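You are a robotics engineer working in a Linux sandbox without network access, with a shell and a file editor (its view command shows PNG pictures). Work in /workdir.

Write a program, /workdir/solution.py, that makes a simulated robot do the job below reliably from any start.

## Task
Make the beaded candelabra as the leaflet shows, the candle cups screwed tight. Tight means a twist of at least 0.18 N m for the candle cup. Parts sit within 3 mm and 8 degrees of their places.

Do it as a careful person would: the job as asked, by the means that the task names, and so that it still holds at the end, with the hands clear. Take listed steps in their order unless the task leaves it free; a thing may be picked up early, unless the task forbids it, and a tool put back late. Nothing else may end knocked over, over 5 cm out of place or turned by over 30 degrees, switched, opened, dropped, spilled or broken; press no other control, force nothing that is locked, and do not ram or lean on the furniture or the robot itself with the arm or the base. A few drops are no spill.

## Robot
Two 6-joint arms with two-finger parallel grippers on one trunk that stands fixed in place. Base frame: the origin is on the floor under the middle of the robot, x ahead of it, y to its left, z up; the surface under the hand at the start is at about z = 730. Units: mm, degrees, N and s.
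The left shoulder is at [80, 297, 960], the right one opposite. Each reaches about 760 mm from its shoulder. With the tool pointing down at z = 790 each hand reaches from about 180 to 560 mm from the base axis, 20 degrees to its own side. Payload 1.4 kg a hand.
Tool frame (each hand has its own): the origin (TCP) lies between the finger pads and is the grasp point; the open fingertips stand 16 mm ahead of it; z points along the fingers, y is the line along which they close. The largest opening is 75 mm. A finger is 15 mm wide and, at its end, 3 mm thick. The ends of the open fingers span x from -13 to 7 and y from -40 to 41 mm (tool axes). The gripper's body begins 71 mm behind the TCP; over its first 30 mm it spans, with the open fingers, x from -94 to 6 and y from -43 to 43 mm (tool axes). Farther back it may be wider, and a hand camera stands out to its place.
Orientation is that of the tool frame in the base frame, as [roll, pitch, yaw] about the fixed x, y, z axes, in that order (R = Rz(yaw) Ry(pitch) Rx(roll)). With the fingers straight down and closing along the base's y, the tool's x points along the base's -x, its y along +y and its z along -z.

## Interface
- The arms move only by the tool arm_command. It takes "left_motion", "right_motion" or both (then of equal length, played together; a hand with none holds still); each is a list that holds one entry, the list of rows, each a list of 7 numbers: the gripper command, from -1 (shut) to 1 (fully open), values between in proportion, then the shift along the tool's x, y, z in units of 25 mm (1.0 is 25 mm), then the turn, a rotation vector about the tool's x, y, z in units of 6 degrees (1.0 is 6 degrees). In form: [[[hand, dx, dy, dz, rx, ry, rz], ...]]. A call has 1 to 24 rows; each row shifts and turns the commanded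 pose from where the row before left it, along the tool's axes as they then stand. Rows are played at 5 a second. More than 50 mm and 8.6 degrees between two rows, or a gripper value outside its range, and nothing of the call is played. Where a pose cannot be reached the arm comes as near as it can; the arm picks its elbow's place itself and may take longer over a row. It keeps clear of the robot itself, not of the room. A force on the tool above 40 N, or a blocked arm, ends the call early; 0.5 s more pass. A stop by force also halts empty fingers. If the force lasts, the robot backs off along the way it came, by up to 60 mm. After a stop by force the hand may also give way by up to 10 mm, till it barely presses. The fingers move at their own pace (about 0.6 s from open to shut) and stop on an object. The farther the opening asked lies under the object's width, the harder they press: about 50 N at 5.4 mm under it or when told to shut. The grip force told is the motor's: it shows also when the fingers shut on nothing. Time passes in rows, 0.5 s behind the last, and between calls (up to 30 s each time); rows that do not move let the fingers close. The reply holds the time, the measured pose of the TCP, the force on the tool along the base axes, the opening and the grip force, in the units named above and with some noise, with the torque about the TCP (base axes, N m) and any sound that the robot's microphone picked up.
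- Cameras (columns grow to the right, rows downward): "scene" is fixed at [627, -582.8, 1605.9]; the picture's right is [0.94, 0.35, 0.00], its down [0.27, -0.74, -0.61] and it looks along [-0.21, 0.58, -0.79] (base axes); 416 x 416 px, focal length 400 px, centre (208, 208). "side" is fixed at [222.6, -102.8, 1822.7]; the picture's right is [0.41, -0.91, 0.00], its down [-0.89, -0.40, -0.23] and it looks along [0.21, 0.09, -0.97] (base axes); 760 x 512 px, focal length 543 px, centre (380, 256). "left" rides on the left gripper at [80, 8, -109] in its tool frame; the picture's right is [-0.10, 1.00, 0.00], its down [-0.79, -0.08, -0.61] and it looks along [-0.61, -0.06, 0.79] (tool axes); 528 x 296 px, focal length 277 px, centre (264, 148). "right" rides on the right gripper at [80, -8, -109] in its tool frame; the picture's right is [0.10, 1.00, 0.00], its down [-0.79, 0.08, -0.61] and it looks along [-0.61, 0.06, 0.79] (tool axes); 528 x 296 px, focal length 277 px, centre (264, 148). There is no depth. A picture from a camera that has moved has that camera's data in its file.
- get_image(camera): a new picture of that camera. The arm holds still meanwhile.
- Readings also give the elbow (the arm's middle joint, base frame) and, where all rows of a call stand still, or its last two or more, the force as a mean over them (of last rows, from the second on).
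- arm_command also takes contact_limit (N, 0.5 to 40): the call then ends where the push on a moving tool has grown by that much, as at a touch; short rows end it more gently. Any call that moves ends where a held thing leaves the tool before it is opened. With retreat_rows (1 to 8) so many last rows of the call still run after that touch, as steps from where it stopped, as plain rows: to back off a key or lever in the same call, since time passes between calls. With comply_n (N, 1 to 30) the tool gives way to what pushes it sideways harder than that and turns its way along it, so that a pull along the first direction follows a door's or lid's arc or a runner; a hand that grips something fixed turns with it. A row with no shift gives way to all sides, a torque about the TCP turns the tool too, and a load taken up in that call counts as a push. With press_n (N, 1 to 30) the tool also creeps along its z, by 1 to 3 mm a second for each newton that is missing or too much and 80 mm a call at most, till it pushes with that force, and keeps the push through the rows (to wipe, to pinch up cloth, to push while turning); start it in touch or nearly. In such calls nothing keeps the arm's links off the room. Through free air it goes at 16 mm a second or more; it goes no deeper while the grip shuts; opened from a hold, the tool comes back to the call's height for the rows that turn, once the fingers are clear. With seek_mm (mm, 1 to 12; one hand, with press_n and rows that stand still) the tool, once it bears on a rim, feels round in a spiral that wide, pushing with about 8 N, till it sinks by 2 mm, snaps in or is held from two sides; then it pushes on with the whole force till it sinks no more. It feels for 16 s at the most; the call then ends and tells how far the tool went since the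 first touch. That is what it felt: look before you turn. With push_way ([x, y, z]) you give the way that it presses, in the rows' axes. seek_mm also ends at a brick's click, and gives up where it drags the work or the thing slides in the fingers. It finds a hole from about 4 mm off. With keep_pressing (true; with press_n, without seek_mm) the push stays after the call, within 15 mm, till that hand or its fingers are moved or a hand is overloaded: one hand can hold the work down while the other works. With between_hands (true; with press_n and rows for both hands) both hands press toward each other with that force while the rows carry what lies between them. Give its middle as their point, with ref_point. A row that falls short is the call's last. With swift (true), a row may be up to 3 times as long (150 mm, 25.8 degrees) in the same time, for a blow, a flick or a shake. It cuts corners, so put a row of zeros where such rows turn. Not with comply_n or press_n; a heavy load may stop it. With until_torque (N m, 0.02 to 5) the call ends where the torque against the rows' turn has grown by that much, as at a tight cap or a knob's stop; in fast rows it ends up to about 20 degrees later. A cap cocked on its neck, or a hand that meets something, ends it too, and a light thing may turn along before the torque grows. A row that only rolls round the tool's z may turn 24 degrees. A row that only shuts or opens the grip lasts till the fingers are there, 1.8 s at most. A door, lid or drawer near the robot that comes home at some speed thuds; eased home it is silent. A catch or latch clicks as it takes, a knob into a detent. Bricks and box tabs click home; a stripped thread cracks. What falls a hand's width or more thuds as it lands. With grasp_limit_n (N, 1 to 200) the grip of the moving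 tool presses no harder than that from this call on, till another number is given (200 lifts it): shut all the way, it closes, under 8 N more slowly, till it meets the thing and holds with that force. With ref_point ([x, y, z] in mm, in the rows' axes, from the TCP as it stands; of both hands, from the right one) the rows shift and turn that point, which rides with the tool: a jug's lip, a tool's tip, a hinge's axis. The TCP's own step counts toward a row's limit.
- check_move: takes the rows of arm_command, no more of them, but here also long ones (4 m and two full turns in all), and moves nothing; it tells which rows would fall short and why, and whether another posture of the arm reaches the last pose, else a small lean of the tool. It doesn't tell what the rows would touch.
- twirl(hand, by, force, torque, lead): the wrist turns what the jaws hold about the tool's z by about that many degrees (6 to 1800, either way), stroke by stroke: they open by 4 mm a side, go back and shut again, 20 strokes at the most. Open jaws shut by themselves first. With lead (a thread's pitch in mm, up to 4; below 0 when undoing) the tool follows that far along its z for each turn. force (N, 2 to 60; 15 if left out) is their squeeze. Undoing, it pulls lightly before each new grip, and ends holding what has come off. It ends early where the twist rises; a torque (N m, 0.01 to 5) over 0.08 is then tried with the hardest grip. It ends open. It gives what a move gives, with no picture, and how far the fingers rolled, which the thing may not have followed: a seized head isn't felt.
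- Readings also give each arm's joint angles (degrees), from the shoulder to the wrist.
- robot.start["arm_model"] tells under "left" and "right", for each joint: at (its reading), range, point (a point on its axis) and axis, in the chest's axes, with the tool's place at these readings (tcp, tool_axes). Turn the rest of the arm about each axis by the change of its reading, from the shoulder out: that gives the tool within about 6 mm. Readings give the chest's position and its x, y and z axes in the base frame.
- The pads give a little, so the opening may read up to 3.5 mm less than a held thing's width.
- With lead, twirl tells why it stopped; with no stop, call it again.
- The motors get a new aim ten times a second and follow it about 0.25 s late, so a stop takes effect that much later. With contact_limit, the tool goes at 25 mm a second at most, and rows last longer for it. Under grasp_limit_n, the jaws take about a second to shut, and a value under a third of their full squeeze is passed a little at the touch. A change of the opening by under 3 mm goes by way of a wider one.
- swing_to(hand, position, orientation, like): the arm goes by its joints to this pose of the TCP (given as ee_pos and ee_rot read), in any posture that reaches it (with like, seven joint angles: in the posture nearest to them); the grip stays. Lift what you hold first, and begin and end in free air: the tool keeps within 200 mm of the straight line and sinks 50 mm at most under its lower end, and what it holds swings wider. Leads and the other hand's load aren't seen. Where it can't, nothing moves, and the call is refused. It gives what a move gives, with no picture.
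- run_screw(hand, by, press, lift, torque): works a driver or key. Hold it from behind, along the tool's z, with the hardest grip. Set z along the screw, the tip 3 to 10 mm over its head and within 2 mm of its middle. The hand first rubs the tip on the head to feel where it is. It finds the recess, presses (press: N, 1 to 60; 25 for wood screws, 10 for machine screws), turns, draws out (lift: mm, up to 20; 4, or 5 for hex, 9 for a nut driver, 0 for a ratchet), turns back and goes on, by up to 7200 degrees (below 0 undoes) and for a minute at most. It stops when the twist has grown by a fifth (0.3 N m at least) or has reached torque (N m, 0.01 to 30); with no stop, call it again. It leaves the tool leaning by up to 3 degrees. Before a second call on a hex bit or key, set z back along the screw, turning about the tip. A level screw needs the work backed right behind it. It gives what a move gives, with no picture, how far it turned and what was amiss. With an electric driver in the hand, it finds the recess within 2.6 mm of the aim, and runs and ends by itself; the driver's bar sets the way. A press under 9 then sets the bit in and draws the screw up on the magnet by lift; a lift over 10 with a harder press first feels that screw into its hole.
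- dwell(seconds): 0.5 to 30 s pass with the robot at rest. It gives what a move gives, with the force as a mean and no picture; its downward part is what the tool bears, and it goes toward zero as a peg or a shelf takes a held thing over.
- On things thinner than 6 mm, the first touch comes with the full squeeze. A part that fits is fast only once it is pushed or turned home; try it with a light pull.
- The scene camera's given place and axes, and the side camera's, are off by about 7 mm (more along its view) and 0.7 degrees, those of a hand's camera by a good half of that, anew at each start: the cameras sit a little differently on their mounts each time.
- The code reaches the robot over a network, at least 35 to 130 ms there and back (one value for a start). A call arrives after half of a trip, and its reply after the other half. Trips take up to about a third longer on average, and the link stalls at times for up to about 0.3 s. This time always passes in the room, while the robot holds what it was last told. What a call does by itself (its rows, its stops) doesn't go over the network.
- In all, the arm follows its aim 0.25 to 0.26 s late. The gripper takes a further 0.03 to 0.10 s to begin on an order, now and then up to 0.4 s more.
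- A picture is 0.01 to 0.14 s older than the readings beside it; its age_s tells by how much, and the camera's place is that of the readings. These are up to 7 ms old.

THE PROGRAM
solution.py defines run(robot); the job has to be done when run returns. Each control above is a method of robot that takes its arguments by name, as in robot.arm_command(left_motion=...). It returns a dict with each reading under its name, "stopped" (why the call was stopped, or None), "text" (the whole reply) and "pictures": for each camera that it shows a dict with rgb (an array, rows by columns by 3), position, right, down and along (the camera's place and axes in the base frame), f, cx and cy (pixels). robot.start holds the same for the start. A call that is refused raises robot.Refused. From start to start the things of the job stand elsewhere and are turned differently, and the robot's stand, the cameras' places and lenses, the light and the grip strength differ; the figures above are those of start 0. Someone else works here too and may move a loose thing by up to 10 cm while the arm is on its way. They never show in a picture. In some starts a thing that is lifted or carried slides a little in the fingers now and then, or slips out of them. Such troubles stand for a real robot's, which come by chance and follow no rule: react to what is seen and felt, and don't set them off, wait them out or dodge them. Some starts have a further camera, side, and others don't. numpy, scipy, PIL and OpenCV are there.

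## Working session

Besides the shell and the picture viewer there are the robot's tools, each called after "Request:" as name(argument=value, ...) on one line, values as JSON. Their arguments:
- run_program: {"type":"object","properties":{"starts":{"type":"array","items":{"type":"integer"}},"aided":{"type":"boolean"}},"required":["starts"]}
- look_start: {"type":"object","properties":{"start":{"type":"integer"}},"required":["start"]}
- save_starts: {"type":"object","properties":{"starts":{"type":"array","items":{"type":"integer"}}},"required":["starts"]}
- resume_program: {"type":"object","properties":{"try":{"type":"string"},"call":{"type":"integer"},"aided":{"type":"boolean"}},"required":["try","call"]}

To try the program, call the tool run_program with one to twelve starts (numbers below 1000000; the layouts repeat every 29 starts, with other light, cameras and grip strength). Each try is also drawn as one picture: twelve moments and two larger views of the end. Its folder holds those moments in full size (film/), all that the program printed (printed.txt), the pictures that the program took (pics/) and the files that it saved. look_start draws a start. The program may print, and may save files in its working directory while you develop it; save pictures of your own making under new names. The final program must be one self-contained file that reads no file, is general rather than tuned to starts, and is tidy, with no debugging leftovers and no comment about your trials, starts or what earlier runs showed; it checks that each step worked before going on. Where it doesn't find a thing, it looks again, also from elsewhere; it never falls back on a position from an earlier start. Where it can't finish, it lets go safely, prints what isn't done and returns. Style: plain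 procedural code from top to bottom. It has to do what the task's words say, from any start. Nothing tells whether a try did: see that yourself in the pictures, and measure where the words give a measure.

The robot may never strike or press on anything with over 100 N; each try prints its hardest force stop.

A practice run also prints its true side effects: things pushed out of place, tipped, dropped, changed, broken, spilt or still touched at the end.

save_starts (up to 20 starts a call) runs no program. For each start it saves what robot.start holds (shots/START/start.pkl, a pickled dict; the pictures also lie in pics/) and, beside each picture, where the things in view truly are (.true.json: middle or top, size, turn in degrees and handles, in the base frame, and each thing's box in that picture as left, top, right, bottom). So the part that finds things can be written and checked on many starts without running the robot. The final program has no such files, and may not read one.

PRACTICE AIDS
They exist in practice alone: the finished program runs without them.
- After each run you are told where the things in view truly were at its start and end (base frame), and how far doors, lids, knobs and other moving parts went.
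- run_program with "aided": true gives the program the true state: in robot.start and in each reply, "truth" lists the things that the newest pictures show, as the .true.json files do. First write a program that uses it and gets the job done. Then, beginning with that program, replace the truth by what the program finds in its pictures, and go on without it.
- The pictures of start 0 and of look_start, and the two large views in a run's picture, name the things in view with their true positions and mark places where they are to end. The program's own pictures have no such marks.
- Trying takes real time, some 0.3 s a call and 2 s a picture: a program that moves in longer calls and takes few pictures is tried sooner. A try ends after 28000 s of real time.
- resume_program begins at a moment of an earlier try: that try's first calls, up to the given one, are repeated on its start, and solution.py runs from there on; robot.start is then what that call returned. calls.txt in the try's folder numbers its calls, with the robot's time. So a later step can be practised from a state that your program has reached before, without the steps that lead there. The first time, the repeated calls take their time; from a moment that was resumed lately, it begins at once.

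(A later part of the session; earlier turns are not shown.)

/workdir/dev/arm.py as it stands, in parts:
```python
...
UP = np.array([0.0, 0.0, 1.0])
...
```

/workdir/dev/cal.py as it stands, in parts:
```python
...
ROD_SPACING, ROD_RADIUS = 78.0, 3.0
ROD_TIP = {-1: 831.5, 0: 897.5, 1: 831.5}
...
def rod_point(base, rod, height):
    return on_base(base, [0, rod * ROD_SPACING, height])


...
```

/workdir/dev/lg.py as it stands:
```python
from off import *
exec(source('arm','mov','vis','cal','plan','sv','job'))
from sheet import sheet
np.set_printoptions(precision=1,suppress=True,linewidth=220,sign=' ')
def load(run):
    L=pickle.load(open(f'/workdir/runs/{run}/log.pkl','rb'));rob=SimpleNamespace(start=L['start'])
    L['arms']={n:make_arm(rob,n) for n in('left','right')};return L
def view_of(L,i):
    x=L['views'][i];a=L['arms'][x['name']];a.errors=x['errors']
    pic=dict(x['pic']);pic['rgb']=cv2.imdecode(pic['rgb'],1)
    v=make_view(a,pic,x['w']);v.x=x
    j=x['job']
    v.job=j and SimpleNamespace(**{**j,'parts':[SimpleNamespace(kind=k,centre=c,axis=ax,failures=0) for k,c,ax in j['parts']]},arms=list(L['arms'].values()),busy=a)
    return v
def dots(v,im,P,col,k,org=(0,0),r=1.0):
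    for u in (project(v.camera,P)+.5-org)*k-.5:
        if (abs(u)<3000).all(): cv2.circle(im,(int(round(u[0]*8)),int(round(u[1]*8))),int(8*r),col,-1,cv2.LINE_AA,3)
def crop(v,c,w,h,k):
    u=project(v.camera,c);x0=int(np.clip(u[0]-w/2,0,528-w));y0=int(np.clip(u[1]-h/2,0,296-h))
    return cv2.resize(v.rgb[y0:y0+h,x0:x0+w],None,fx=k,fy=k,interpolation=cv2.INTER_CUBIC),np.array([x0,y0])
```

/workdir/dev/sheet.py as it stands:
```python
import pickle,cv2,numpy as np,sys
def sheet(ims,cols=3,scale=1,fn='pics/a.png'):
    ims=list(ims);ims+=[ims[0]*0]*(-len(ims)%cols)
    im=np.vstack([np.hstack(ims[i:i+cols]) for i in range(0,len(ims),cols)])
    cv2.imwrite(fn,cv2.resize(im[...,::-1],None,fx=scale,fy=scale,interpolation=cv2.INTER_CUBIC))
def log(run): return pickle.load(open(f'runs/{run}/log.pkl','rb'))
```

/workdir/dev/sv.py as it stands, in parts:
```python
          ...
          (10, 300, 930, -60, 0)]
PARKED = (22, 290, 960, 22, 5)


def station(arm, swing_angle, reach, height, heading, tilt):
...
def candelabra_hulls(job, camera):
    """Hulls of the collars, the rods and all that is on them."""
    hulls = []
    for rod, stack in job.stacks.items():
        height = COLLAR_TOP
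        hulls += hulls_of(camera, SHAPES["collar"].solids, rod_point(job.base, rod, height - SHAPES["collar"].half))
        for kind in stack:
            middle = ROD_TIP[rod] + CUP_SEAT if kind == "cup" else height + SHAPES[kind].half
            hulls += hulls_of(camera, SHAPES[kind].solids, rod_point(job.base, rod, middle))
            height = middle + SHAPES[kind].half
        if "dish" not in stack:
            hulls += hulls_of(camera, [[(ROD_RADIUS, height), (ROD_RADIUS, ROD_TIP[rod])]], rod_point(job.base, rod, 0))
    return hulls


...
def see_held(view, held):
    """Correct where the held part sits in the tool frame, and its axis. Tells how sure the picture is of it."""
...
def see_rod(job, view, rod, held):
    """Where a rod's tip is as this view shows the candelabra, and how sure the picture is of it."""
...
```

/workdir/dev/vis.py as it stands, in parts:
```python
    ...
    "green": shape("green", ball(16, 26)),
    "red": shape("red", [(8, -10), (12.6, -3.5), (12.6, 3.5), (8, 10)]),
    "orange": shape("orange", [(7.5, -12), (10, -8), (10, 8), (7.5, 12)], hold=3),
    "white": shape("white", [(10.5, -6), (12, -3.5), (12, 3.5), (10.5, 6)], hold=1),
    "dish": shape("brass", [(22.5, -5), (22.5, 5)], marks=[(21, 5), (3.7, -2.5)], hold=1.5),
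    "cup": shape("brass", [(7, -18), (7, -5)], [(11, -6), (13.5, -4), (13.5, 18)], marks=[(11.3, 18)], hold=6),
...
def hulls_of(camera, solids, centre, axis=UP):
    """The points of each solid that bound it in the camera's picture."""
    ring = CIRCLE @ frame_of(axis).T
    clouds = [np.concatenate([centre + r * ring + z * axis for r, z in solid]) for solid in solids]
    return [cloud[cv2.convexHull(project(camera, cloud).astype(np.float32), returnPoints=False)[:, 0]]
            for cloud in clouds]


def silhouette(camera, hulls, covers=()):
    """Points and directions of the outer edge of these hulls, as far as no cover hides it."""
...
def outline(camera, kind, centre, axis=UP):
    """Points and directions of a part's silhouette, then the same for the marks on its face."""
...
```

View /workdir/pics/a.png

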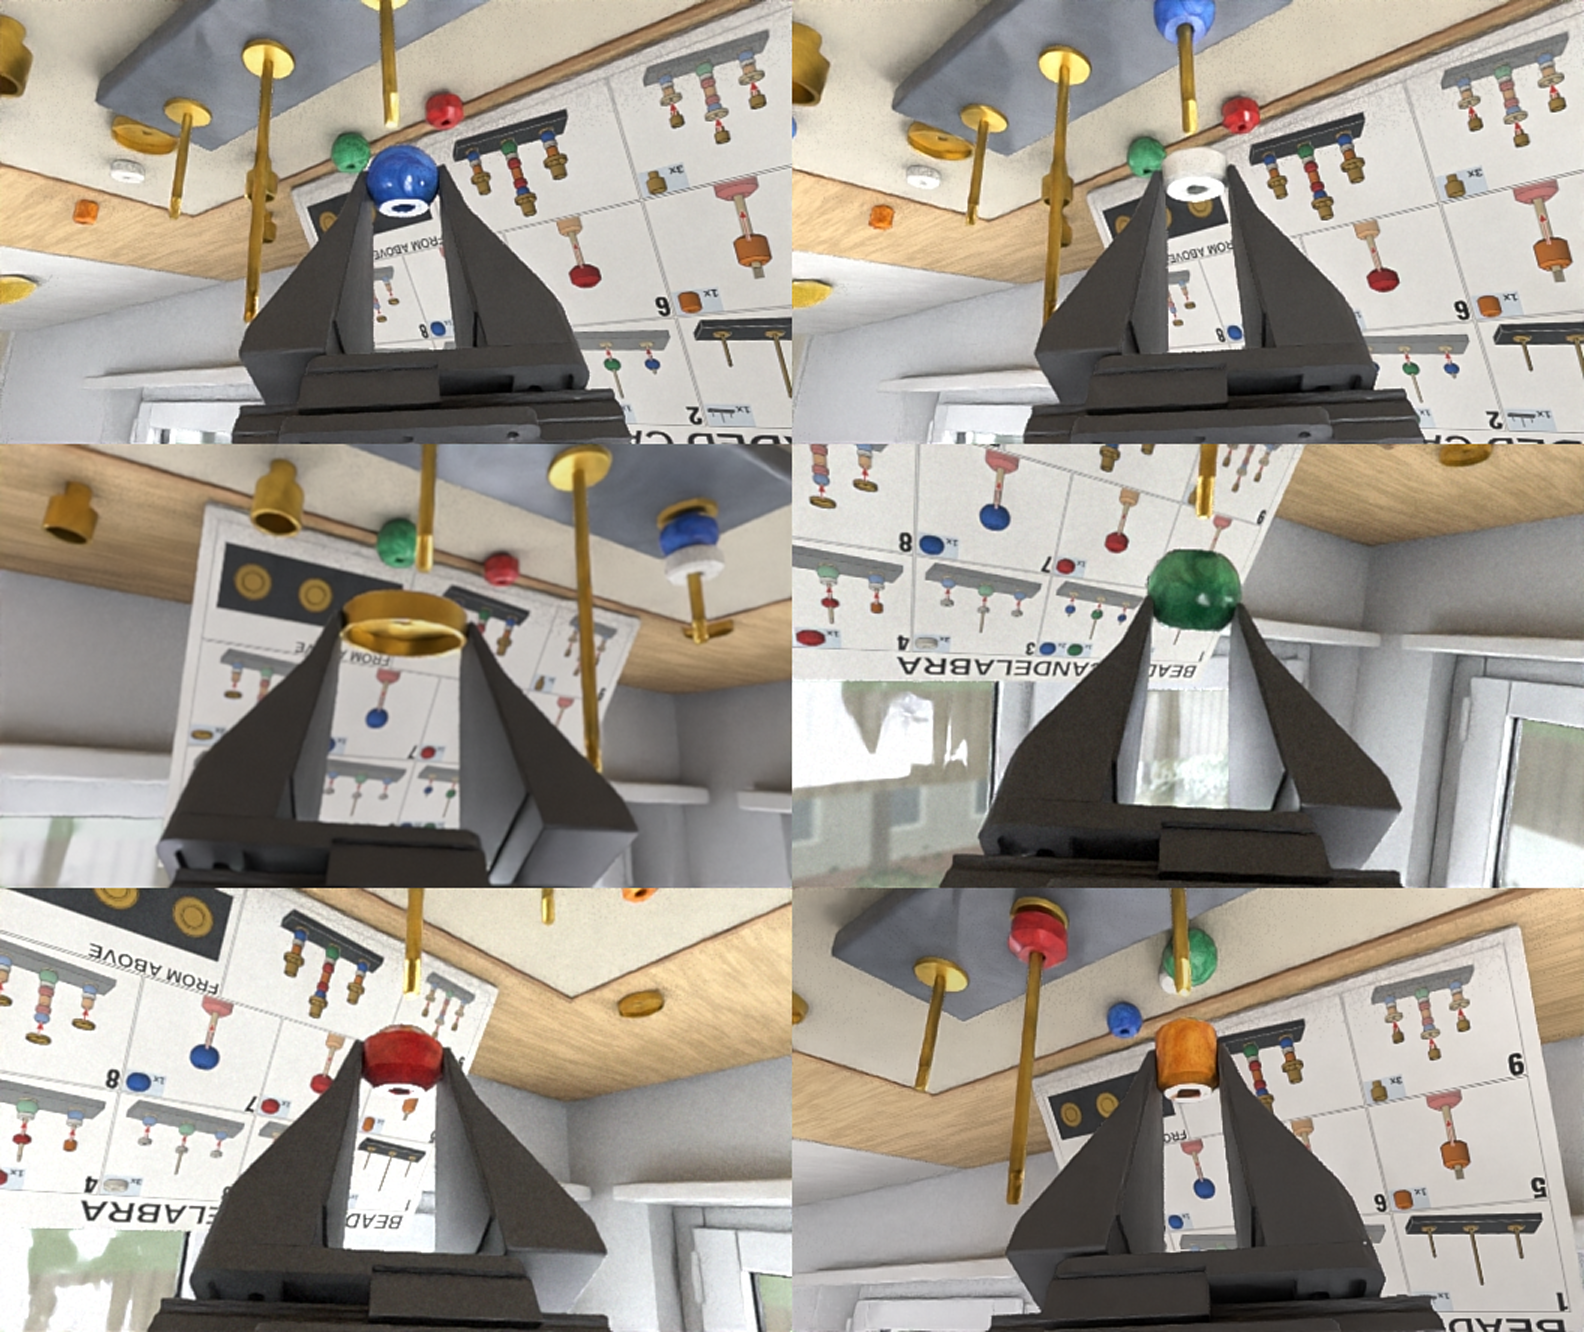

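```bash
cd /workdir; cat > dev/w2.py <<'EOF'
from lg import *
np.set_printoptions(precision=2,suppress=True,linewidth=250,sign=' ',floatmode='fixed')
L=load(sys.argv[1]);t0,t1=map(float,sys.argv[2:4])
prev={}
for c in L['calls']:
    n=c['name'];p=prev.get(n)
    if p is not None and t0<c['t']<t1:
        print(f"{c['t']:6.1f} {c['who'][:14]:14s} {'S' if c['stop'] else ' '} daim",c['aim']-p['aim'],'dq',c['q']-p['q'],'lag',c['aim']-c['q'])
    prev[n]=c
EOF
python3 dev/w2.py 010_start1 60 142; python3 dev/w2.py 010_start21 72 126
```

```text
  68.3 travel<take      daim [-63.58  33.02  -6.56 -55.88   0.24  -5.58] dq [-63.31  32.65  -6.25 -55.96   0.22  -5.46] lag [-0.24  0.25 -0.34  0.33  0.13 -0.19]
  70.7 take<fit_part    daim [-0.03  6.84 -3.23 -3.66  0.02 -0.03] dq [-0.27  6.80 -3.37 -3.34  0.04 -0.23] lag [-0.01  0.29 -0.20  0.01  0.10  0.01]
  71.5 steer<take       daim [ 0.02  0.75  0.04 -0.80 -0.01  0.01] dq [ 0.07  0.70 -0.03 -0.67  0.02 -0.02] lag [-0.05  0.34 -0.13 -0.12  0.07  0.04]
  72.4 set_grip<take    daim [ 0.00  0.00  0.00  0.00  0.00  0.00] dq [ 0.11  0.02 -0.03  0.00 -0.16  0.09] lag [-0.16  0.32 -0.10 -0.12  0.23 -0.05]
  73.6 withdraw<take    daim [ 0.03 -7.62  3.71  3.97 -0.02  0.02] dq [ 0.03 -7.44  3.88  3.66  0.07  0.02] lag [-0.16  0.14 -0.27  0.19  0.15 -0.06]
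  74.8 travel<thread    daim [  0.12  -5.01 -11.81  16.90  -0.06   0.09] dq [  0.08  -4.88 -11.67  16.64  -0.11   0.14] lag [-0.12 -0.00 -0.41  0.44  0.19 -0.10]
  76.0 travel<thread    daim [10.85 -0.04  1.15 -1.04  0.03  0.19] dq [10.84 -0.22  1.11 -0.69 -0.04  0.02] lag [-0.11  0.19 -0.37  0.09  0.26  0.07]
  77.2 thread<fit_par   daim [ 0.01  6.47 -8.28  1.76 -0.00  0.00] dq [ 0.01  6.02 -7.63  1.12  0.04  0.04] lag [-0.11  0.64 -1.02  0.73  0.21  0.04]
  78.1 steer<thread     daim [-0.44  0.45  0.43 -0.89  0.23 -0.38] dq [-0.49  0.59  0.14 -0.54  0.16 -0.41] lag [-0.07  0.50 -0.72  0.38  0.29  0.07]
  78.9 steer<thread     daim [ 0.08  0.23  0.27 -0.51 -0.04  0.06] dq [ 0.09  0.36 -0.12 -0.04 -0.07  0.06] lag [-0.08  0.37 -0.32 -0.08  0.32  0.07]
  80.7 sink<thread    S daim [-0.01  0.30  0.51 -0.81  0.00 -0.01] dq [ 0.06  0.53  0.50 -1.22  0.04 -0.02] lag [-0.14  0.14 -0.31  0.33  0.28  0.07]
  81.7 thread<fit_par   daim [ 0.01 -0.90 -1.78  2.69 -0.01  0.00] dq [ 0.06 -0.77 -1.60  2.47 -0.05  0.05] lag [-0.19  0.00 -0.48  0.55  0.32  0.03]
  82.7 steer<thread     daim [ 0.03  0.48  0.02 -0.50 -0.02  0.02] dq [ 0.03  0.31  0.05 -0.36 -0.02  0.03] lag [-0.19  0.18 -0.52  0.40  0.32  0.02]
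  83.5 steer<thread     daim [-0.00  0.37  0.33 -0.70  0.00 -0.01] dq [-0.17  0.29  0.10 -0.49  0.05 -0.05] lag [-0.02  0.26 -0.29  0.19  0.27  0.06]
  84.2 steer<thread     daim [ 0.17  0.09  0.59 -0.69 -0.09  0.14] dq [ 0.20  0.15  0.61 -0.66 -0.07  0.08] lag [-0.05  0.20 -0.30  0.17  0.25  0.12]
  85.0 steer<thread     daim [-0.03  0.10 -0.09 -0.00  0.02 -0.04] dq [ 0.02  0.15 -0.03 -0.03  0.04 -0.07] lag [-0.11  0.14 -0.37  0.19  0.23  0.15]
  86.5 sink<thread    S daim [-0.00  0.17  0.29 -0.46  0.00 -0.01] dq [ 0.02 -0.01  0.61 -0.90  0.02  0.04] lag [-0.13  0.32 -0.69  0.63  0.21  0.11]
  87.5 thread<fit_par   daim [ 0.01 -0.89 -1.80  2.70 -0.01  0.00] dq [ 0.01 -0.56 -1.49  2.25 -0.03 -0.01] lag [-0.12 -0.00 -1.00  1.08  0.23  0.11]
  88.4 steer<thread     daim [ 0.01 -0.68  1.58 -0.89 -0.01  0.00] dq [ 0.02 -0.52  1.08 -0.36 -0.03  0.01] lag [-0.13 -0.17 -0.50  0.55  0.25  0.11]
  89.2 steer<thread     daim [-0.00  0.21  0.47 -0.69  0.00 -0.01] dq [ 0.07  0.01  0.60 -0.51 -0.05  0.05] lag [-0.21  0.03 -0.63  0.38  0.30  0.05]
  90.0 steer<thread     daim [-0.07  0.40 -0.15 -0.25  0.04 -0.07] dq [-0.06  0.30 -0.18 -0.31  0.05 -0.03] lag [-0.21  0.13 -0.60  0.45  0.29  0.02]
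  90.7 steer<thread     daim [-0.02 -0.01  0.53 -0.52  0.01 -0.03] dq [-0.10  0.01  0.60 -0.51 -0.01 -0.01] lag [-0.14  0.10 -0.66  0.44  0.31 -0.01]
  92.7 sink<thread      daim [-0.01  0.87  1.41 -2.30  0.01 -0.02] dq [ 0.06  1.05  0.52 -1.66  0.03 -0.02] lag [-0.22 -0.07  0.24 -0.19  0.29 -0.00]
  95.9 sink<lower       daim [ -0.07   5.81   4.69 -10.54   0.04  -0.07] dq [ -0.12   5.70   5.14 -10.94   0.08  -0.09] lag [-0.16  0.04 -0.22  0.20  0.24  0.02]
  97.1 set_grip<let_g   daim [ 0.00  0.00  0.00  0.00  0.00  0.00] dq [ 0.00  0.13 -0.33  0.20 -0.00  0.00] lag [-0.16 -0.09  0.12  0.00  0.24  0.02]
  98.2 withdraw<let_g   daim [-0.06 -7.26 12.55 -5.23  0.03 -0.06] dq [-0.01 -6.99 12.83 -5.53  0.08 -0.03] lag [-0.21 -0.36 -0.16  0.31  0.20 -0.01]
 100.5 travel<take      daim [  0.21 -11.37 -24.09  35.61  -0.11   0.17] dq [  0.58 -11.98 -23.61  35.79  -0.23   0.30] lag [-0.58  0.26 -0.65  0.13  0.32 -0.14]
 102.2 travel<take      daim [ 15.90  11.47  20.79 -32.33  -0.03   0.59] dq [ 15.68  12.27  19.66 -32.19   0.05   0.58] lag [-0.36 -0.54  0.48 -0.01  0.24 -0.14]
 104.6 take<fit_part    daim [-0.36  6.52 -2.79 -3.78  0.19 -0.30] dq [-0.60  6.19 -2.35 -3.73  0.16 -0.26] lag [-0.11 -0.21  0.05 -0.06  0.27 -0.18]
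 105.3 steer<take       daim [-0.05  0.41 -0.18 -0.24  0.03 -0.05] dq [ 0.11  0.34 -0.23 -0.12 -0.16  0.09] lag [-0.27 -0.14  0.10 -0.17  0.45 -0.33]
 106.3 set_grip<take    daim [ 0.00  0.00  0.00  0.00  0.00  0.00] dq [-0.06  0.14 -0.28  0.14  0.04 -0.05] lag [-0.21 -0.28  0.38 -0.31  0.42 -0.27]
 107.5 withdraw<take    daim [ 0.01 -7.55  3.68  3.93 -0.01 -0.00] dq [ 0.01 -7.21  3.45  3.76 -0.00  0.01] lag [-0.21 -0.62  0.60 -0.14  0.42 -0.28]
 108.7 travel<thread    daim [  0.06  -4.67 -11.85  16.58  -0.03   0.05] dq [ -0.04  -4.56 -11.57  16.23  -0.04   0.04] lag [-0.10 -0.72  0.32  0.21  0.43 -0.27]
 110.1 travel<thread    daim [-15.38  -1.39   3.46  -2.20  -0.24   0.05] dq [-15.60  -1.67   3.86  -2.38   0.29  -0.24] lag [ 0.12 -0.44 -0.08  0.39 -0.10  0.01]
 111.2 thread<fit_par   daim [ 0.01  6.44 -8.19  1.70 -0.00  0.00] dq [ 0.13  6.02 -7.66  1.22 -0.08  0.05] lag [-0.01 -0.02 -0.62  0.87 -0.02 -0.04]
 112.2 steer<thread     daim [-0.15 -0.15  0.82 -0.67  0.08 -0.14] dq [-0.23 -0.04  0.41 -0.06  0.09 -0.04] lag [ 0.07 -0.13 -0.21  0.26 -0.03 -0.13]
 112.9 steer<thread     daim [ 0.07  0.36  0.17 -0.53 -0.04  0.05] dq [ 0.12  0.24  0.38 -0.62 -0.07  0.10] lag [ 0.02 -0.01 -0.42  0.35 -0.00 -0.17]
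 113.7 steer<thread     daim [-0.04  0.22 -0.04 -0.18  0.02 -0.05] dq [-0.06  0.09  0.02 -0.10  0.03 -0.05] lag [ 0.04  0.13 -0.48  0.27 -0.01 -0.17]
 115.6 sink<thread    S daim [-0.01  0.38  0.65 -1.03  0.00 -0.02] dq [-0.04  0.07  0.92 -0.99  0.02 -0.03] lag [ 0.07  0.44 -0.75  0.22 -0.03 -0.16]
 116.6 thread<fit_par   daim [ 0.01 -0.91 -1.72  2.64 -0.01  0.00] dq [ 0.07 -0.36 -2.14  2.39 -0.03  0.07] lag [ 0.01 -0.11 -0.33  0.47 -0.01 -0.22]
 117.5 steer<thread     daim [-0.17  0.42 -0.00 -0.42  0.09 -0.15] dq [-0.13  0.08  0.24 -0.32  0.02 -0.03] lag [-0.03  0.23 -0.58  0.37  0.07 -0.35]
 118.3 steer<thread     daim [-0.03  0.54  0.11 -0.65  0.02 -0.04] dq [-0.09  0.45  0.10 -0.55  0.05 -0.07] lag [ 0.03  0.32 -0.57  0.27  0.03 -0.31]
 119.1 steer<thread     daim [ 0.05  0.19  0.18 -0.37 -0.03  0.04] dq [ 0.02  0.24 -0.00 -0.05  0.04 -0.24] lag [ 0.06  0.26 -0.38 -0.05 -0.03 -0.03]
 119.9 steer<thread     daim [ 0.04  0.19 -0.08 -0.11 -0.02  0.02] dq [ 0.03  0.07 -0.00 -0.07  0.04 -0.06] lag [ 0.08  0.38 -0.46 -0.09 -0.10  0.05]
 121.7 sink<thread    S daim [-0.00  0.19  0.32 -0.51  0.00 -0.01] dq [ 0.13  0.11  0.69 -1.01 -0.10  0.04] lag [-0.06  0.46 -0.83  0.41  0.00  0.01]
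 122.6 thread<fit_par   daim [ 0.01 -0.90 -1.78  2.69 -0.01  0.00] dq [-0.06 -0.47 -1.89  2.57  0.06  0.02] lag [ 0.02  0.04 -0.72  0.53 -0.07 -0.01]
 123.5 steer<thread     daim [-0.01 -0.80  2.01 -1.21  0.00 -0.02] dq [ 0.03 -0.67  1.55 -0.78  0.03 -0.06] lag [-0.01 -0.09 -0.25  0.09 -0.09  0.04]
 124.3 steer<thread     daim [-0.05  0.16  0.63 -0.80  0.03 -0.05] dq [-0.11 -0.12  0.91 -0.79 -0.05  0.07] lag [ 0.05  0.19 -0.53  0.09 -0.02 -0.08]
 125.1 steer<thread     daim [ 0.08  0.39 -0.11 -0.28 -0.04  0.06] dq [ 0.11  0.22  0.01 -0.33  0.00  0.02] lag [ 0.02  0.36 -0.66  0.14 -0.06 -0.04]
 126.9 sink<thread    S daim [-0.01  0.46  0.77 -1.23  0.00 -0.02] dq [-0.09  0.42  0.79 -1.31  0.06 -0.07] lag [ 0.10  0.40 -0.68  0.22 -0.12  0.01]
 127.8 thread<fit_par   daim [ 0.02 -1.03 -1.94  2.99 -0.01  0.00] dq [ 0.11 -0.95 -1.45  2.41 -0.01  0.01] lag [ 0.00  0.32 -1.17  0.80 -0.12  0.01]
 128.8 steer<thread     daim [-0.05  1.57 -2.00  0.42  0.02 -0.05] dq [ 0.02  1.50 -2.45  0.64 -0.08  0.04] lag [-0.06  0.40 -0.72  0.58 -0.01 -0.08]
 129.5 steer<thread     daim [-0.05 -0.03  1.45 -1.42  0.02 -0.05] dq [ 0.02  0.06  0.89 -0.75 -0.03  0.00] lag [-0.13  0.31 -0.17 -0.09  0.04 -0.13]
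 130.3 steer<thread     daim [-0.06  0.20  0.32 -0.53  0.03 -0.06] dq [ 0.04  0.05  0.60 -0.65 -0.02  0.04] lag [-0.23  0.47 -0.45  0.03  0.10 -0.23]
 131.1 steer<thread     daim [-0.10  0.22 -0.16 -0.06  0.05 -0.10] dq [-0.23  0.34 -0.05 -0.18  0.16 -0.11] lag [-0.11  0.36 -0.56  0.14 -0.01 -0.21]
 132.7 sink<thread    S daim [-0.00  0.02  0.04 -0.07  0.00 -0.00] dq [ 0.04  0.10  0.04 -0.36 -0.10  0.05] lag [-0.15  0.28 -0.56  0.44  0.09 -0.26]
 133.7 thread<fit_par   daim [ 0.01 -0.84 -1.72  2.57 -0.01  0.00] dq [-0.05 -0.14 -1.91  2.36  0.04  0.02] lag [-0.08 -0.41 -0.37  0.64  0.04 -0.28]
 134.6 steer<thread     daim [-0.06 -2.11  3.94 -1.81  0.03 -0.06] dq [-0.03 -2.40  4.03 -1.53  0.01 -0.03] lag [-0.11 -0.12 -0.46  0.36  0.07 -0.31]
 135.4 steer<thread     daim [-0.03  0.57  0.11 -0.68  0.01 -0.03] dq [-0.03  0.25  0.14 -0.59  0.04 -0.02] lag [-0.11  0.19 -0.49  0.27  0.04 -0.33]
 137.6 sink<thread      daim [-0.02  1.05  1.71 -2.78  0.01 -0.02] dq [-0.04  0.96  1.67 -2.93  0.05 -0.02] lag [-0.08  0.28 -0.45  0.42 -0.00 -0.33]
 140.0 sink<lower       daim [-0.05  3.83  3.67 -7.54  0.03 -0.05] dq [-0.12  4.02  3.56 -7.46  0.25 -0.10] lag [-0.01  0.10 -0.33  0.34 -0.23 -0.28]
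 141.2 set_grip<let_g   daim [ 0.00  0.00  0.00  0.00  0.00  0.00] dq [ 0.18 -0.08  0.27 -0.03 -0.31 -0.03] lag [-0.19  0.17 -0.61  0.37  0.07 -0.25]
  74.0 travel<thread    daim [ 42.59 -40.27  40.44 -20.58 -46.64  45.45] dq [ 42.63 -40.05  40.27 -20.39 -46.05  45.33] lag [-0.01 -0.04 -0.20 -0.22 -0.22  0.21]
  75.2 thread<fit_par   daim [ 0.01  6.13 -6.91  0.74 -0.00  0.00] dq [-0.01  5.79 -6.64  0.55 -0.13  0.21] lag [ 0.00  0.31 -0.47 -0.03 -0.09 -0.00]
  76.0 steer<thread     daim [ 0.17  0.71 -0.04 -0.66 -0.15  0.09] dq [ 0.17  0.81 -0.27 -0.23 -0.13  0.11] lag [ 0.00  0.22 -0.23 -0.46 -0.10 -0.01]
  76.8 steer<thread     daim [-0.00  0.27  0.11 -0.37 -0.00 -0.00] dq [-0.09  0.30  0.03 -0.33  0.08 -0.05] lag [ 0.09  0.19 -0.15 -0.50 -0.18  0.03]
  77.6 steer<thread     daim [ 0.09  0.08  0.27 -0.33 -0.08  0.05] dq [ 0.09  0.16  0.18 -0.35 -0.07  0.05] lag [ 0.10  0.10 -0.07 -0.48 -0.19  0.03]
  79.5 sink<thread      daim [ 0.01  1.02  1.54 -2.54 -0.02  0.01] dq [ 0.09  0.57  1.51 -3.99 -0.19  0.08] lag [ 0.02  0.55 -0.04  0.96 -0.02 -0.04]
  80.5 thread<fit_par   daim [-0.00 -1.09 -1.76  2.86 -0.00 -0.01] dq [ 0.02 -0.54 -1.33  3.67 -0.00 -0.02] lag [-0.00  0.01 -0.48  0.15 -0.02 -0.02]
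  81.4 steer<thread     daim [ 0.16 -0.21 -1.21  1.43 -0.14  0.09] dq [ 0.11 -0.22 -1.32  1.54 -0.09  0.06] lag [ 0.05  0.02 -0.37  0.04 -0.07  0.01]
  82.2 steer<thread     daim [ 0.06  0.20  0.51 -0.69 -0.05  0.03] dq [ 0.01  0.12  0.05 -0.27  0.01  0.06] lag [ 0.11  0.10  0.09 -0.39 -0.13 -0.02]
  82.9 steer<thread     daim [ 0.04  0.14  0.81 -0.93 -0.04  0.02] dq [ 0.05  0.03  1.06 -0.99 -0.05 -0.02] lag [ 0.10  0.21 -0.16 -0.32 -0.12  0.02]
  83.7 steer<thread     daim [ 0.01  0.23 -0.30  0.08 -0.01  0.00] dq [-0.03  0.24 -0.09  0.05  0.03 -0.01] lag [ 0.13  0.19 -0.36 -0.29 -0.15  0.03]
  85.6 sink<thread      daim [ 0.01  0.94  1.43 -2.35 -0.02  0.00] dq [ 0.05  0.58  1.11 -3.49 -0.06  0.06] lag [ 0.09  0.55 -0.05  0.85 -0.11 -0.02]
  86.6 thread<fit_par   daim [-0.01 -1.14 -1.91  3.06 -0.00 -0.01] dq [ 0.04 -0.50 -1.72  4.02 -0.01 -0.01] lag [ 0.05 -0.09 -0.23 -0.11 -0.10 -0.02]
  87.5 steer<thread     daim [-0.07 -1.19  1.10  0.12  0.05 -0.04] dq [-0.09 -1.17  0.90  0.17 -0.01  0.00] lag [ 0.07 -0.11 -0.04 -0.17 -0.04 -0.06]
  88.2 steer<thread     daim [ 0.05  0.13  0.75 -0.86 -0.05  0.02] dq [ 0.04 -0.07  0.84 -0.47  0.06 -0.02] lag [ 0.08  0.08 -0.13 -0.55 -0.14 -0.01]
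  89.0 steer<thread     daim [-0.02  0.46 -0.40 -0.05  0.01 -0.01] dq [-0.07  0.39 -0.39 -0.10  0.05 -0.04] lag [ 0.13  0.16 -0.14 -0.51 -0.18  0.01]
  89.8 steer<thread     daim [ 0.05  0.10  0.28 -0.36 -0.05  0.03] dq [ 0.12  0.00  0.26 -0.36 -0.10  0.06] lag [ 0.06  0.25 -0.12 -0.50 -0.13 -0.02]
  91.7 sink<thread      daim [ 0.01  0.96  1.42 -2.36 -0.02  0.01] dq [-0.03  0.53  1.29 -3.61 -0.51 -0.04] lag [ 0.11  0.68  0.01  0.75  0.36  0.02]
  92.7 thread<fit_par   daim [-0.00 -1.01 -1.61  2.64 -0.00 -0.00] dq [ 0.03 -0.39 -1.15  3.42  0.49 -0.01] lag [ 0.07  0.06 -0.46 -0.04 -0.13  0.03]
  93.6 steer<thread     daim [-0.06  0.43 -3.26  2.83  0.04 -0.04] dq [-0.09  0.12 -3.26  2.84  0.08 -0.01] lag [ 0.10  0.37 -0.46 -0.05 -0.17 -0.00]
  94.3 steer<thread     daim [ 0.02  0.32  0.93 -1.23 -0.02  0.01] dq [ 0.07  0.37  0.76 -0.93 -0.07 -0.01] lag [ 0.05  0.32 -0.29 -0.35 -0.12  0.01]
  95.1 steer<thread     daim [-0.04  0.16  0.02 -0.17  0.03 -0.02] dq [-0.06  0.02  0.34 -0.37  0.06  0.02] lag [ 0.07  0.46 -0.61 -0.16 -0.16 -0.03]
  95.9 steer<thread     daim [ 0.01  0.20 -0.19 -0.00 -0.01  0.00] dq [ 0.01  0.27 -0.23  0.16 -0.10  0.01] lag [ 0.07  0.39 -0.56 -0.32 -0.07 -0.05]
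  97.8 sink<thread      daim [ 0.01  0.90  1.48 -2.36 -0.02  0.00] dq [-0.01  0.69  1.32 -3.41  0.08 -0.01] lag [ 0.09  0.60 -0.40  0.72 -0.17 -0.03]
 104.4 sink<lower       daim [  0.09  14.95   7.07 -21.98  -0.08   0.05] dq [  0.20  15.19   6.79 -23.37  -0.20   0.10] lag [-0.02  0.36 -0.11  2.11 -0.06 -0.08]
 105.5 set_grip<let_g   daim [ 0.00  0.00  0.00  0.00  0.00  0.00] dq [ 0.07  0.12  0.04  1.14 -0.07 -0.06] lag [-0.09  0.24 -0.15  0.97  0.01 -0.02]
 106.7 withdraw<let_g   daim [ 0.06 -6.22 11.61 -5.33 -0.05  0.03] dq [-0.01 -5.75 11.64 -4.79  0.02 -0.01] lag [-0.02 -0.23 -0.18  0.43 -0.07  0.03]
 108.3 travel<take      daim [-0.06 -9.62 -6.53 16.15  0.05 -0.03] dq [-0.02 -9.73 -6.40 16.23  0.02 -0.01] lag [-0.06 -0.12 -0.30  0.34 -0.04  0.00]
 110.5 travel<take      daim [ -6.27 -27.11  57.84 -12.76   0.57  -0.16] dq [ -6.20 -27.35  57.90 -12.75   0.39   0.19] lag [-0.12  0.12 -0.36  0.33  0.14 -0.35]
 112.8 take<fit_part    daim [ -0.12  12.89  -2.13 -10.76   0.07  -0.10] dq [  0.13  13.01  -2.13 -10.87  -0.08   0.11] lag [-0.38 -0.00 -0.36  0.45  0.30 -0.55]
 113.6 steer<take       daim [-0.37  1.26 -0.27 -0.97  0.23 -0.30] dq [-0.34  1.14 -0.22 -1.02  0.14 -0.19] lag [-0.41  0.12 -0.41  0.50  0.38 -0.66]
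 114.5 set_grip<take    daim [ 0.00  0.00  0.00  0.00  0.00  0.00] dq [-0.03  0.14 -0.18  0.04 -0.05  0.06] lag [-0.39 -0.02 -0.23  0.45  0.43 -0.71]
 115.7 withdraw<take    daim [ -0.06 -14.37   2.32  12.06   0.04  -0.05] dq [ -0.07 -14.30   2.52  11.89   0.11  -0.13] lag [-0.38 -0.09 -0.42  0.63  0.36 -0.63]
 116.9 travel<thread    daim [ -0.11 -13.76 -12.67  26.42   0.07  -0.09] dq [ -0.07 -14.01 -12.43  26.55   0.05  -0.05] lag [-0.42  0.17 -0.66  0.49  0.38 -0.66]
 119.2 travel<thread    daim [  6.31  48.70 -83.95  34.86  -0.25   0.35] dq [  6.02  48.59 -84.19  35.39   0.12   0.09] lag [-0.13  0.27 -0.42 -0.04  0.01 -0.40]
 120.4 thread<fit_par   daim [  0.01   8.53 -12.58   4.03  -0.00   0.00] dq [ -0.07   8.42 -12.44   3.91   0.04  -0.06] lag [-0.05  0.38 -0.56  0.08 -0.03 -0.34]
 121.3 steer<thread     daim [ 0.23 -0.11  1.83 -1.71 -0.15  0.18] dq [ 0.18  0.03  1.38 -1.21 -0.04  0.07] lag [-0.00  0.24 -0.11 -0.43 -0.14 -0.23]
 122.1 steer<thread     daim [ 0.04  0.14  0.52 -0.65 -0.03  0.02] dq [ 0.02  0.42  0.00 -0.43  0.05 -0.06] lag [ 0.02 -0.04  0.40 -0.65 -0.22 -0.14]
 123.1 steer<thread     daim [ 0.01 -0.30  0.89 -0.58 -0.01  0.00] dq [ 0.02 -0.41  1.61 -1.20 -0.11  0.02] lag [-0.00  0.07 -0.31 -0.04 -0.11 -0.16]
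 125.1 sink<thread      daim [ 0.01 -0.01  3.08 -3.06 -0.01  0.01] dq [ 0.06 -0.36  3.58 -3.32 -0.04  0.05] lag [-0.05  0.41 -0.81  0.23 -0.08 -0.20]
```

```bash
cd /workdir; cat > dev/w1.py <<'EOF'
from lg import *
ims=[]
for run,idx,rods in(('010_start1',(27,32,39),(1,1,-1)),('010_start21',(27,33,36),(0,0,1))):
    L=load(run)
    for i,rod in zip(idx,rods):
        v=view_of(L,i);h=v.job.held;see_held(v,h);p,R=v.tool;c=p+R@h.centre
        tip,s=see_rod(v.job,v,rod,h)
        im,o=crop(v,c-10*UP,100,110,5)
        for (P,W),col in zip(outline(v.camera,h.kind,c,R@h.axis),((255,0,255),(0,255,255))): dots(v,im,P,col,5,o,1.5)
        P,W=silhouette(v.camera,hulls_of(v.camera,[[(3,-30),(3,0)]],tip));dots(v,im,P,(255,0,255),5,o,1.5)
        ims.append(im)
sheet(ims,3,1)
EOF
python3 dev/w1.py
```

```text
(no output)
```

View /workdir/pics/a.png

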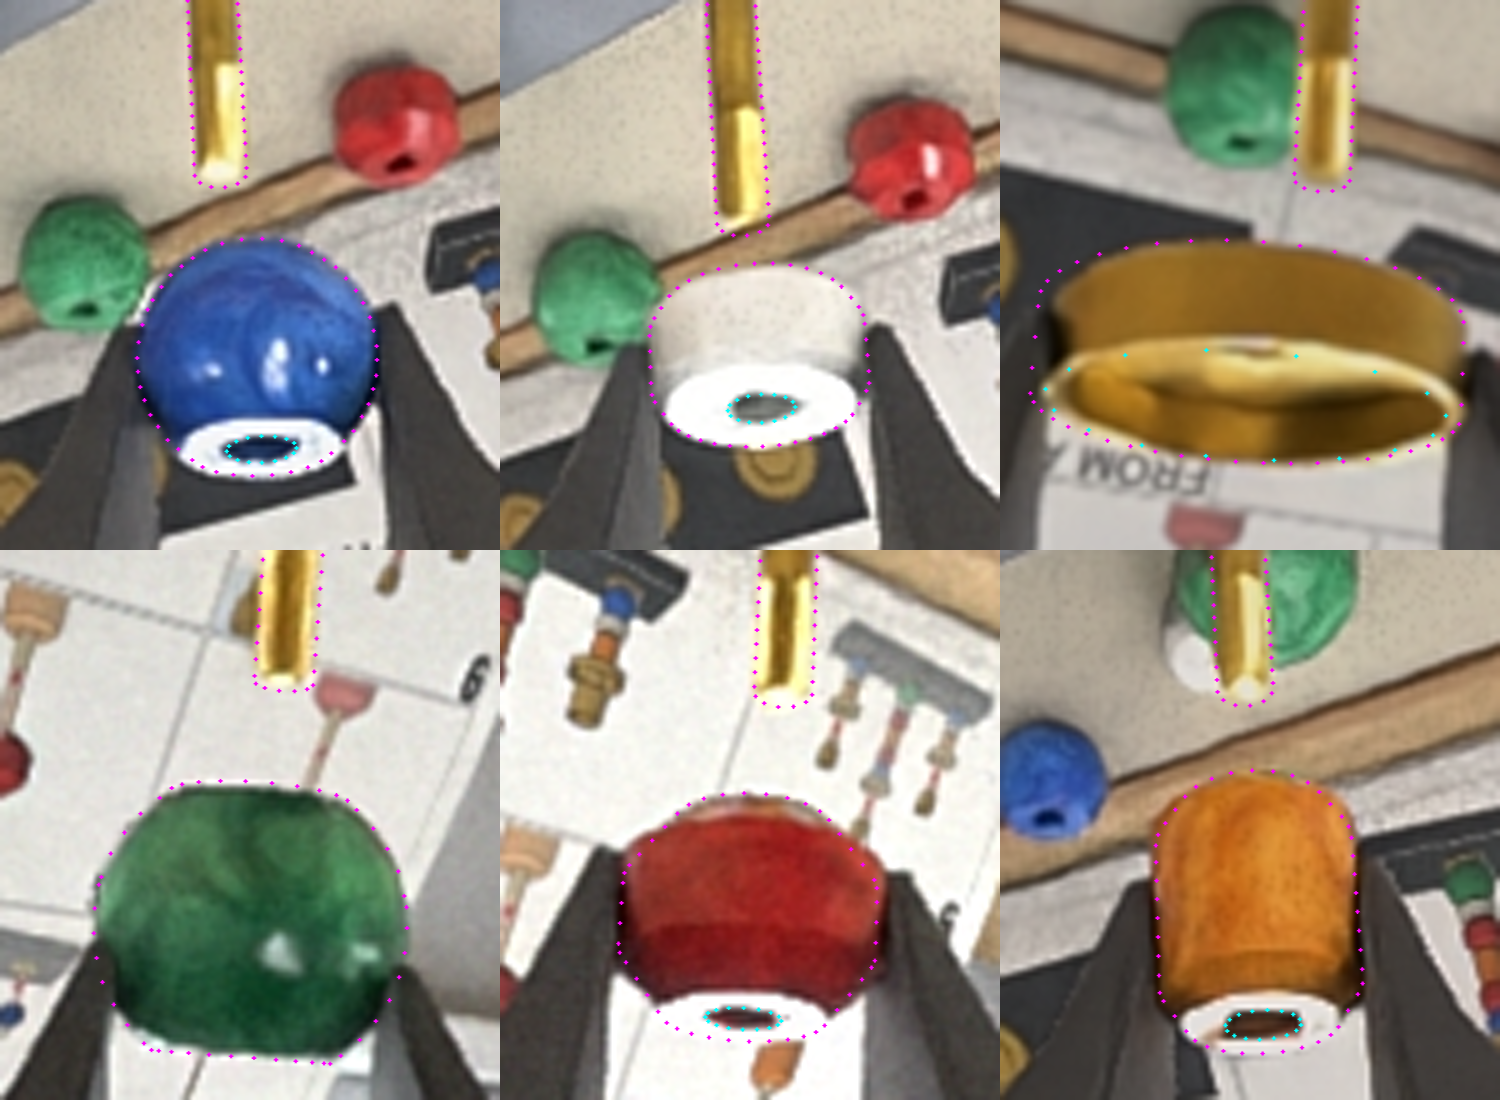

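```bash
cd /workdir; cat dev/t2.py; python3 - <<'EOF'
import sys;sys.path.insert(0,'dev');import common
S={}
for s in range(6):
    for x in common.load(s)[1]: S.setdefault(x['name'],set()).add(tuple(x['size']))
for k,v in S.items(): print(k,list(v)[:4])
print(common.load(0)[1][0])
EOF
tail -n 12 runs/010_start21/calls.txt | cut -c1-260; cat runs/010_start21/printed.txt
```

```text
from off import *
exec(source('arm','mov','vis','cal'))
np.set_printoptions(precision=1,suppress=True,linewidth=200)
from multiprocessing import Pool
def one(s):
    t=time.time();A,V,T=load9(s,globals())
    job=SimpleNamespace(arms=A);assert calibrate(job,V);base,parts=job.base,job.parts
    E=[];miss=[];used=set()
    for k,P,tilt in T:
        c=[p for p in parts if p.kind==k and np.linalg.norm(p.centre-P)<15]
        if c: E.append(c[0].centre-P);used.add(id(c[0]))
        else: miss.append((k,P,tilt))
    res=[np.abs(project(x.view.camera,p.centre)-x.pixel).mean() for p in parts for x in p.sightings]
    pickle.dump(([a.errors for a in A],base,[(p.kind,p.centre) for p in parts],job.leaflet),open(f'runs/009_start{s}/cal.pkl','wb'))
    return f"{s} {time.time()-t:.0f}s base {base} n {len(parts)} res {np.mean(res):.2f}/{len(res)} err {np.mean(E,0)} {np.std(E,0)} low {[(p.kind,round(float(p.score),2)) for p in parts[-2:]]} miss {miss} extra {[(p.kind,p.centre.round(),round(float(p.score),2)) for p in parts if id(p) not in used and p.kind!='cup']} {job.leaflet}"
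for r in Pool(2).map(one,S009): print(r)
blue round bead [(28.0, 26.0, 21.0)]
white disc bead [(26.0, 24.0, 12.0)]
orange barrel bead [(22.0, 20.0, 24.0)]
drip dish [(45.0, 45.0, 10.0)]
green large round bead [(34.0, 32.0, 26.0)]
red lantern bead [(28.0, 26.0, 20.0)]
candle cup [(28.0, 27.0, 36.0)]
{'name': 'blue round bead', 'centre': [417.0, 413.0, 740.0], 'size': [28.0, 26.0, 21.0], 'yaw': 80.0, 'tilt': 0, 'foot_top_z': [730.0, 751.0]}
124 147.3 s arm_command
125 147.3 s get_image
126 148.3 s arm_command
127 149.1 s arm_command
128 149.8 s arm_command
129 150.6 s arm_command
130 152.6 s arm_command
131 155.9 s arm_command
132 157.1 s arm_command
133 158.3 s arm_command
134 158.3 s get_image
135 161.5 s arm_command
end 161.5 {-1: [], 0: ['green', 'red'], 1: ['orange']}
```

```bash
cd /workdir; python3 - <<'EOF'
import re
s=open('dev/vis.py').read()
s=s.replace('[(8, -10), (12.6, -3.5), (12.6, 3.5), (8, 10)]','[(7.7, -10), (13, -3), (13, 3), (7.7, 10)]')
s=s.replace('[(7.5, -12), (10, -8), (10, 8), (7.5, 12)]','[(8, -12), (10, -8), (10, 8), (8, 12)]')
s=s.replace('[(22.5, -5), (22.5, 5)], marks=[(21, 5), (3.7, -2.5)]','[(22, -5), (22, 5)], marks=[(20.5, 5), (3.7, -2.5)]')
open('dev/vis.py','w').write(s)
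s=open('dev/sv.py').read()
s=s.replace('''            hulls += hulls_of(camera, [[(ROD_RADIUS, height), (ROD_RADIUS, ROD_TIP[rod])]], rod_point(job.base, rod, 0))
''','''            shank = [(ROD_RADIUS, min(height - ROD_TIP[rod], -13)), (ROD_RADIUS, -12)]
            hulls += hulls_of(camera, [shank, THREAD], rod_point(job.base, rod, ROD_TIP[rod]))
''')
s=s.replace('PARKED = (22, 290, 960, 22, 5)\n','PARKED = (22, 290, 960, 22, 5)\nTHREAD = [(2.7, -12), (2.7, -1), (1.7, 0)]\n')
open('dev/sv.py','w').write(s)
EOF
python3 dev/t2.py; sed -i 's/\[\[(3,-30),(3,0)\]\]/[[(3,-30),(3,-12)],THREAD]/' dev/w1.py; python3 dev/w1.py
```

```text
1 13s base [531.6 -55.7   0.2] n 18 res 0.49/120 err [-0.2 -0.8 -0.1] [0.6 0.7 0.4] low [('white', 0.84), ('white', 0.76)] miss [] extra [] [ 156. -165.  255.]
3 7s base [531.7  45.1   0.5] n 18 res 0.48/122 err [ 0.1 -0.8  0.1] [1.  0.7 0.3] low [('red', 0.89), ('white', 0.78)] miss [] extra [] [ 174. -183.  234.]
5 13s base [531.3 -54.9   0.3] n 18 res 0.57/114 err [-0.2  0.2 -0. ] [0.8 0.6 0.9] low [('orange', 0.57), ('white', 0.55)] miss [] extra [] [ 180. -282.  135.]
6 8s base [532.4  45.8  -0.1] n 18 res 0.41/115 err [1.  1.  0.1] [0.5 1.  0.3] low [('red', 0.85), ('white', 0.77)] miss [] extra [] [ 177. -225.  192.]
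11 14s base [530.3  45.3   0.1] n 18 res 0.44/108 err [-1.1  0.5  0. ] [1.  0.5 0.3] low [('cup', 0.88), ('white', 0.82)] miss [] extra [] [ 171. -228.  192.]
15 19s base [531.6  95.7   0.3] n 18 res 0.45/115 err [0.5 0.8 0.1] [0.5 0.4 0.3] low [('white', 0.77), ('white', 0.71)] miss [] extra [] [ 159. -210.  210.]
16 14s base [530.9  43.7  -0. ] n 18 res 0.42/101 err [-0.8 -0.5 -0. ] [0.8 0.5 0.2] low [('white', 0.85), ('orange', 0.8)] miss [] extra [] [ 159. -228.  189.]
18 18s base [532.2  44.9   0.1] n 18 res 0.47/122 err [ 0.4 -0.2  0.1] [0.7 1.1 0.5] low [('white', 0.92), ('orange', 0.62)] miss [] extra [] [ 174. -168.  249.]
21 8s base [581.   -4.    0.2] n 18 res 0.47/116 err [-0.7  0.8  0.2] [0.8 0.6 1. ] low [('orange', 0.82), ('white', 0.65)] miss [] extra [] [ 168. -195.  231.]
27 9s base [530.8  -4.2   0.2] n 18 res 0.46/111 err [-0.3  0.6  0. ] [1.1 0.7 0.3] low [('white', 0.81), ('white', 0.75)] miss [] extra [] [ 165. -237.  183.]
31 10s base [531.4 -54.9   0.2] n 18 res 0.53/118 err [-0.2  0.2  0.1] [0.9 0.7 0.2] low [('orange', 0.89), ('white', 0.89)] miss [] extra [] [ 159. -222.  201.]
36 8s base [531.2 -55.5  -0.2] n 18 res 0.55/114 err [-0.3 -0.4  0.1] [1.2 0.7 0.3] low [('orange', 0.89), ('white', 0.89)] miss [] extra [] [ 159. -165.  255.]
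```

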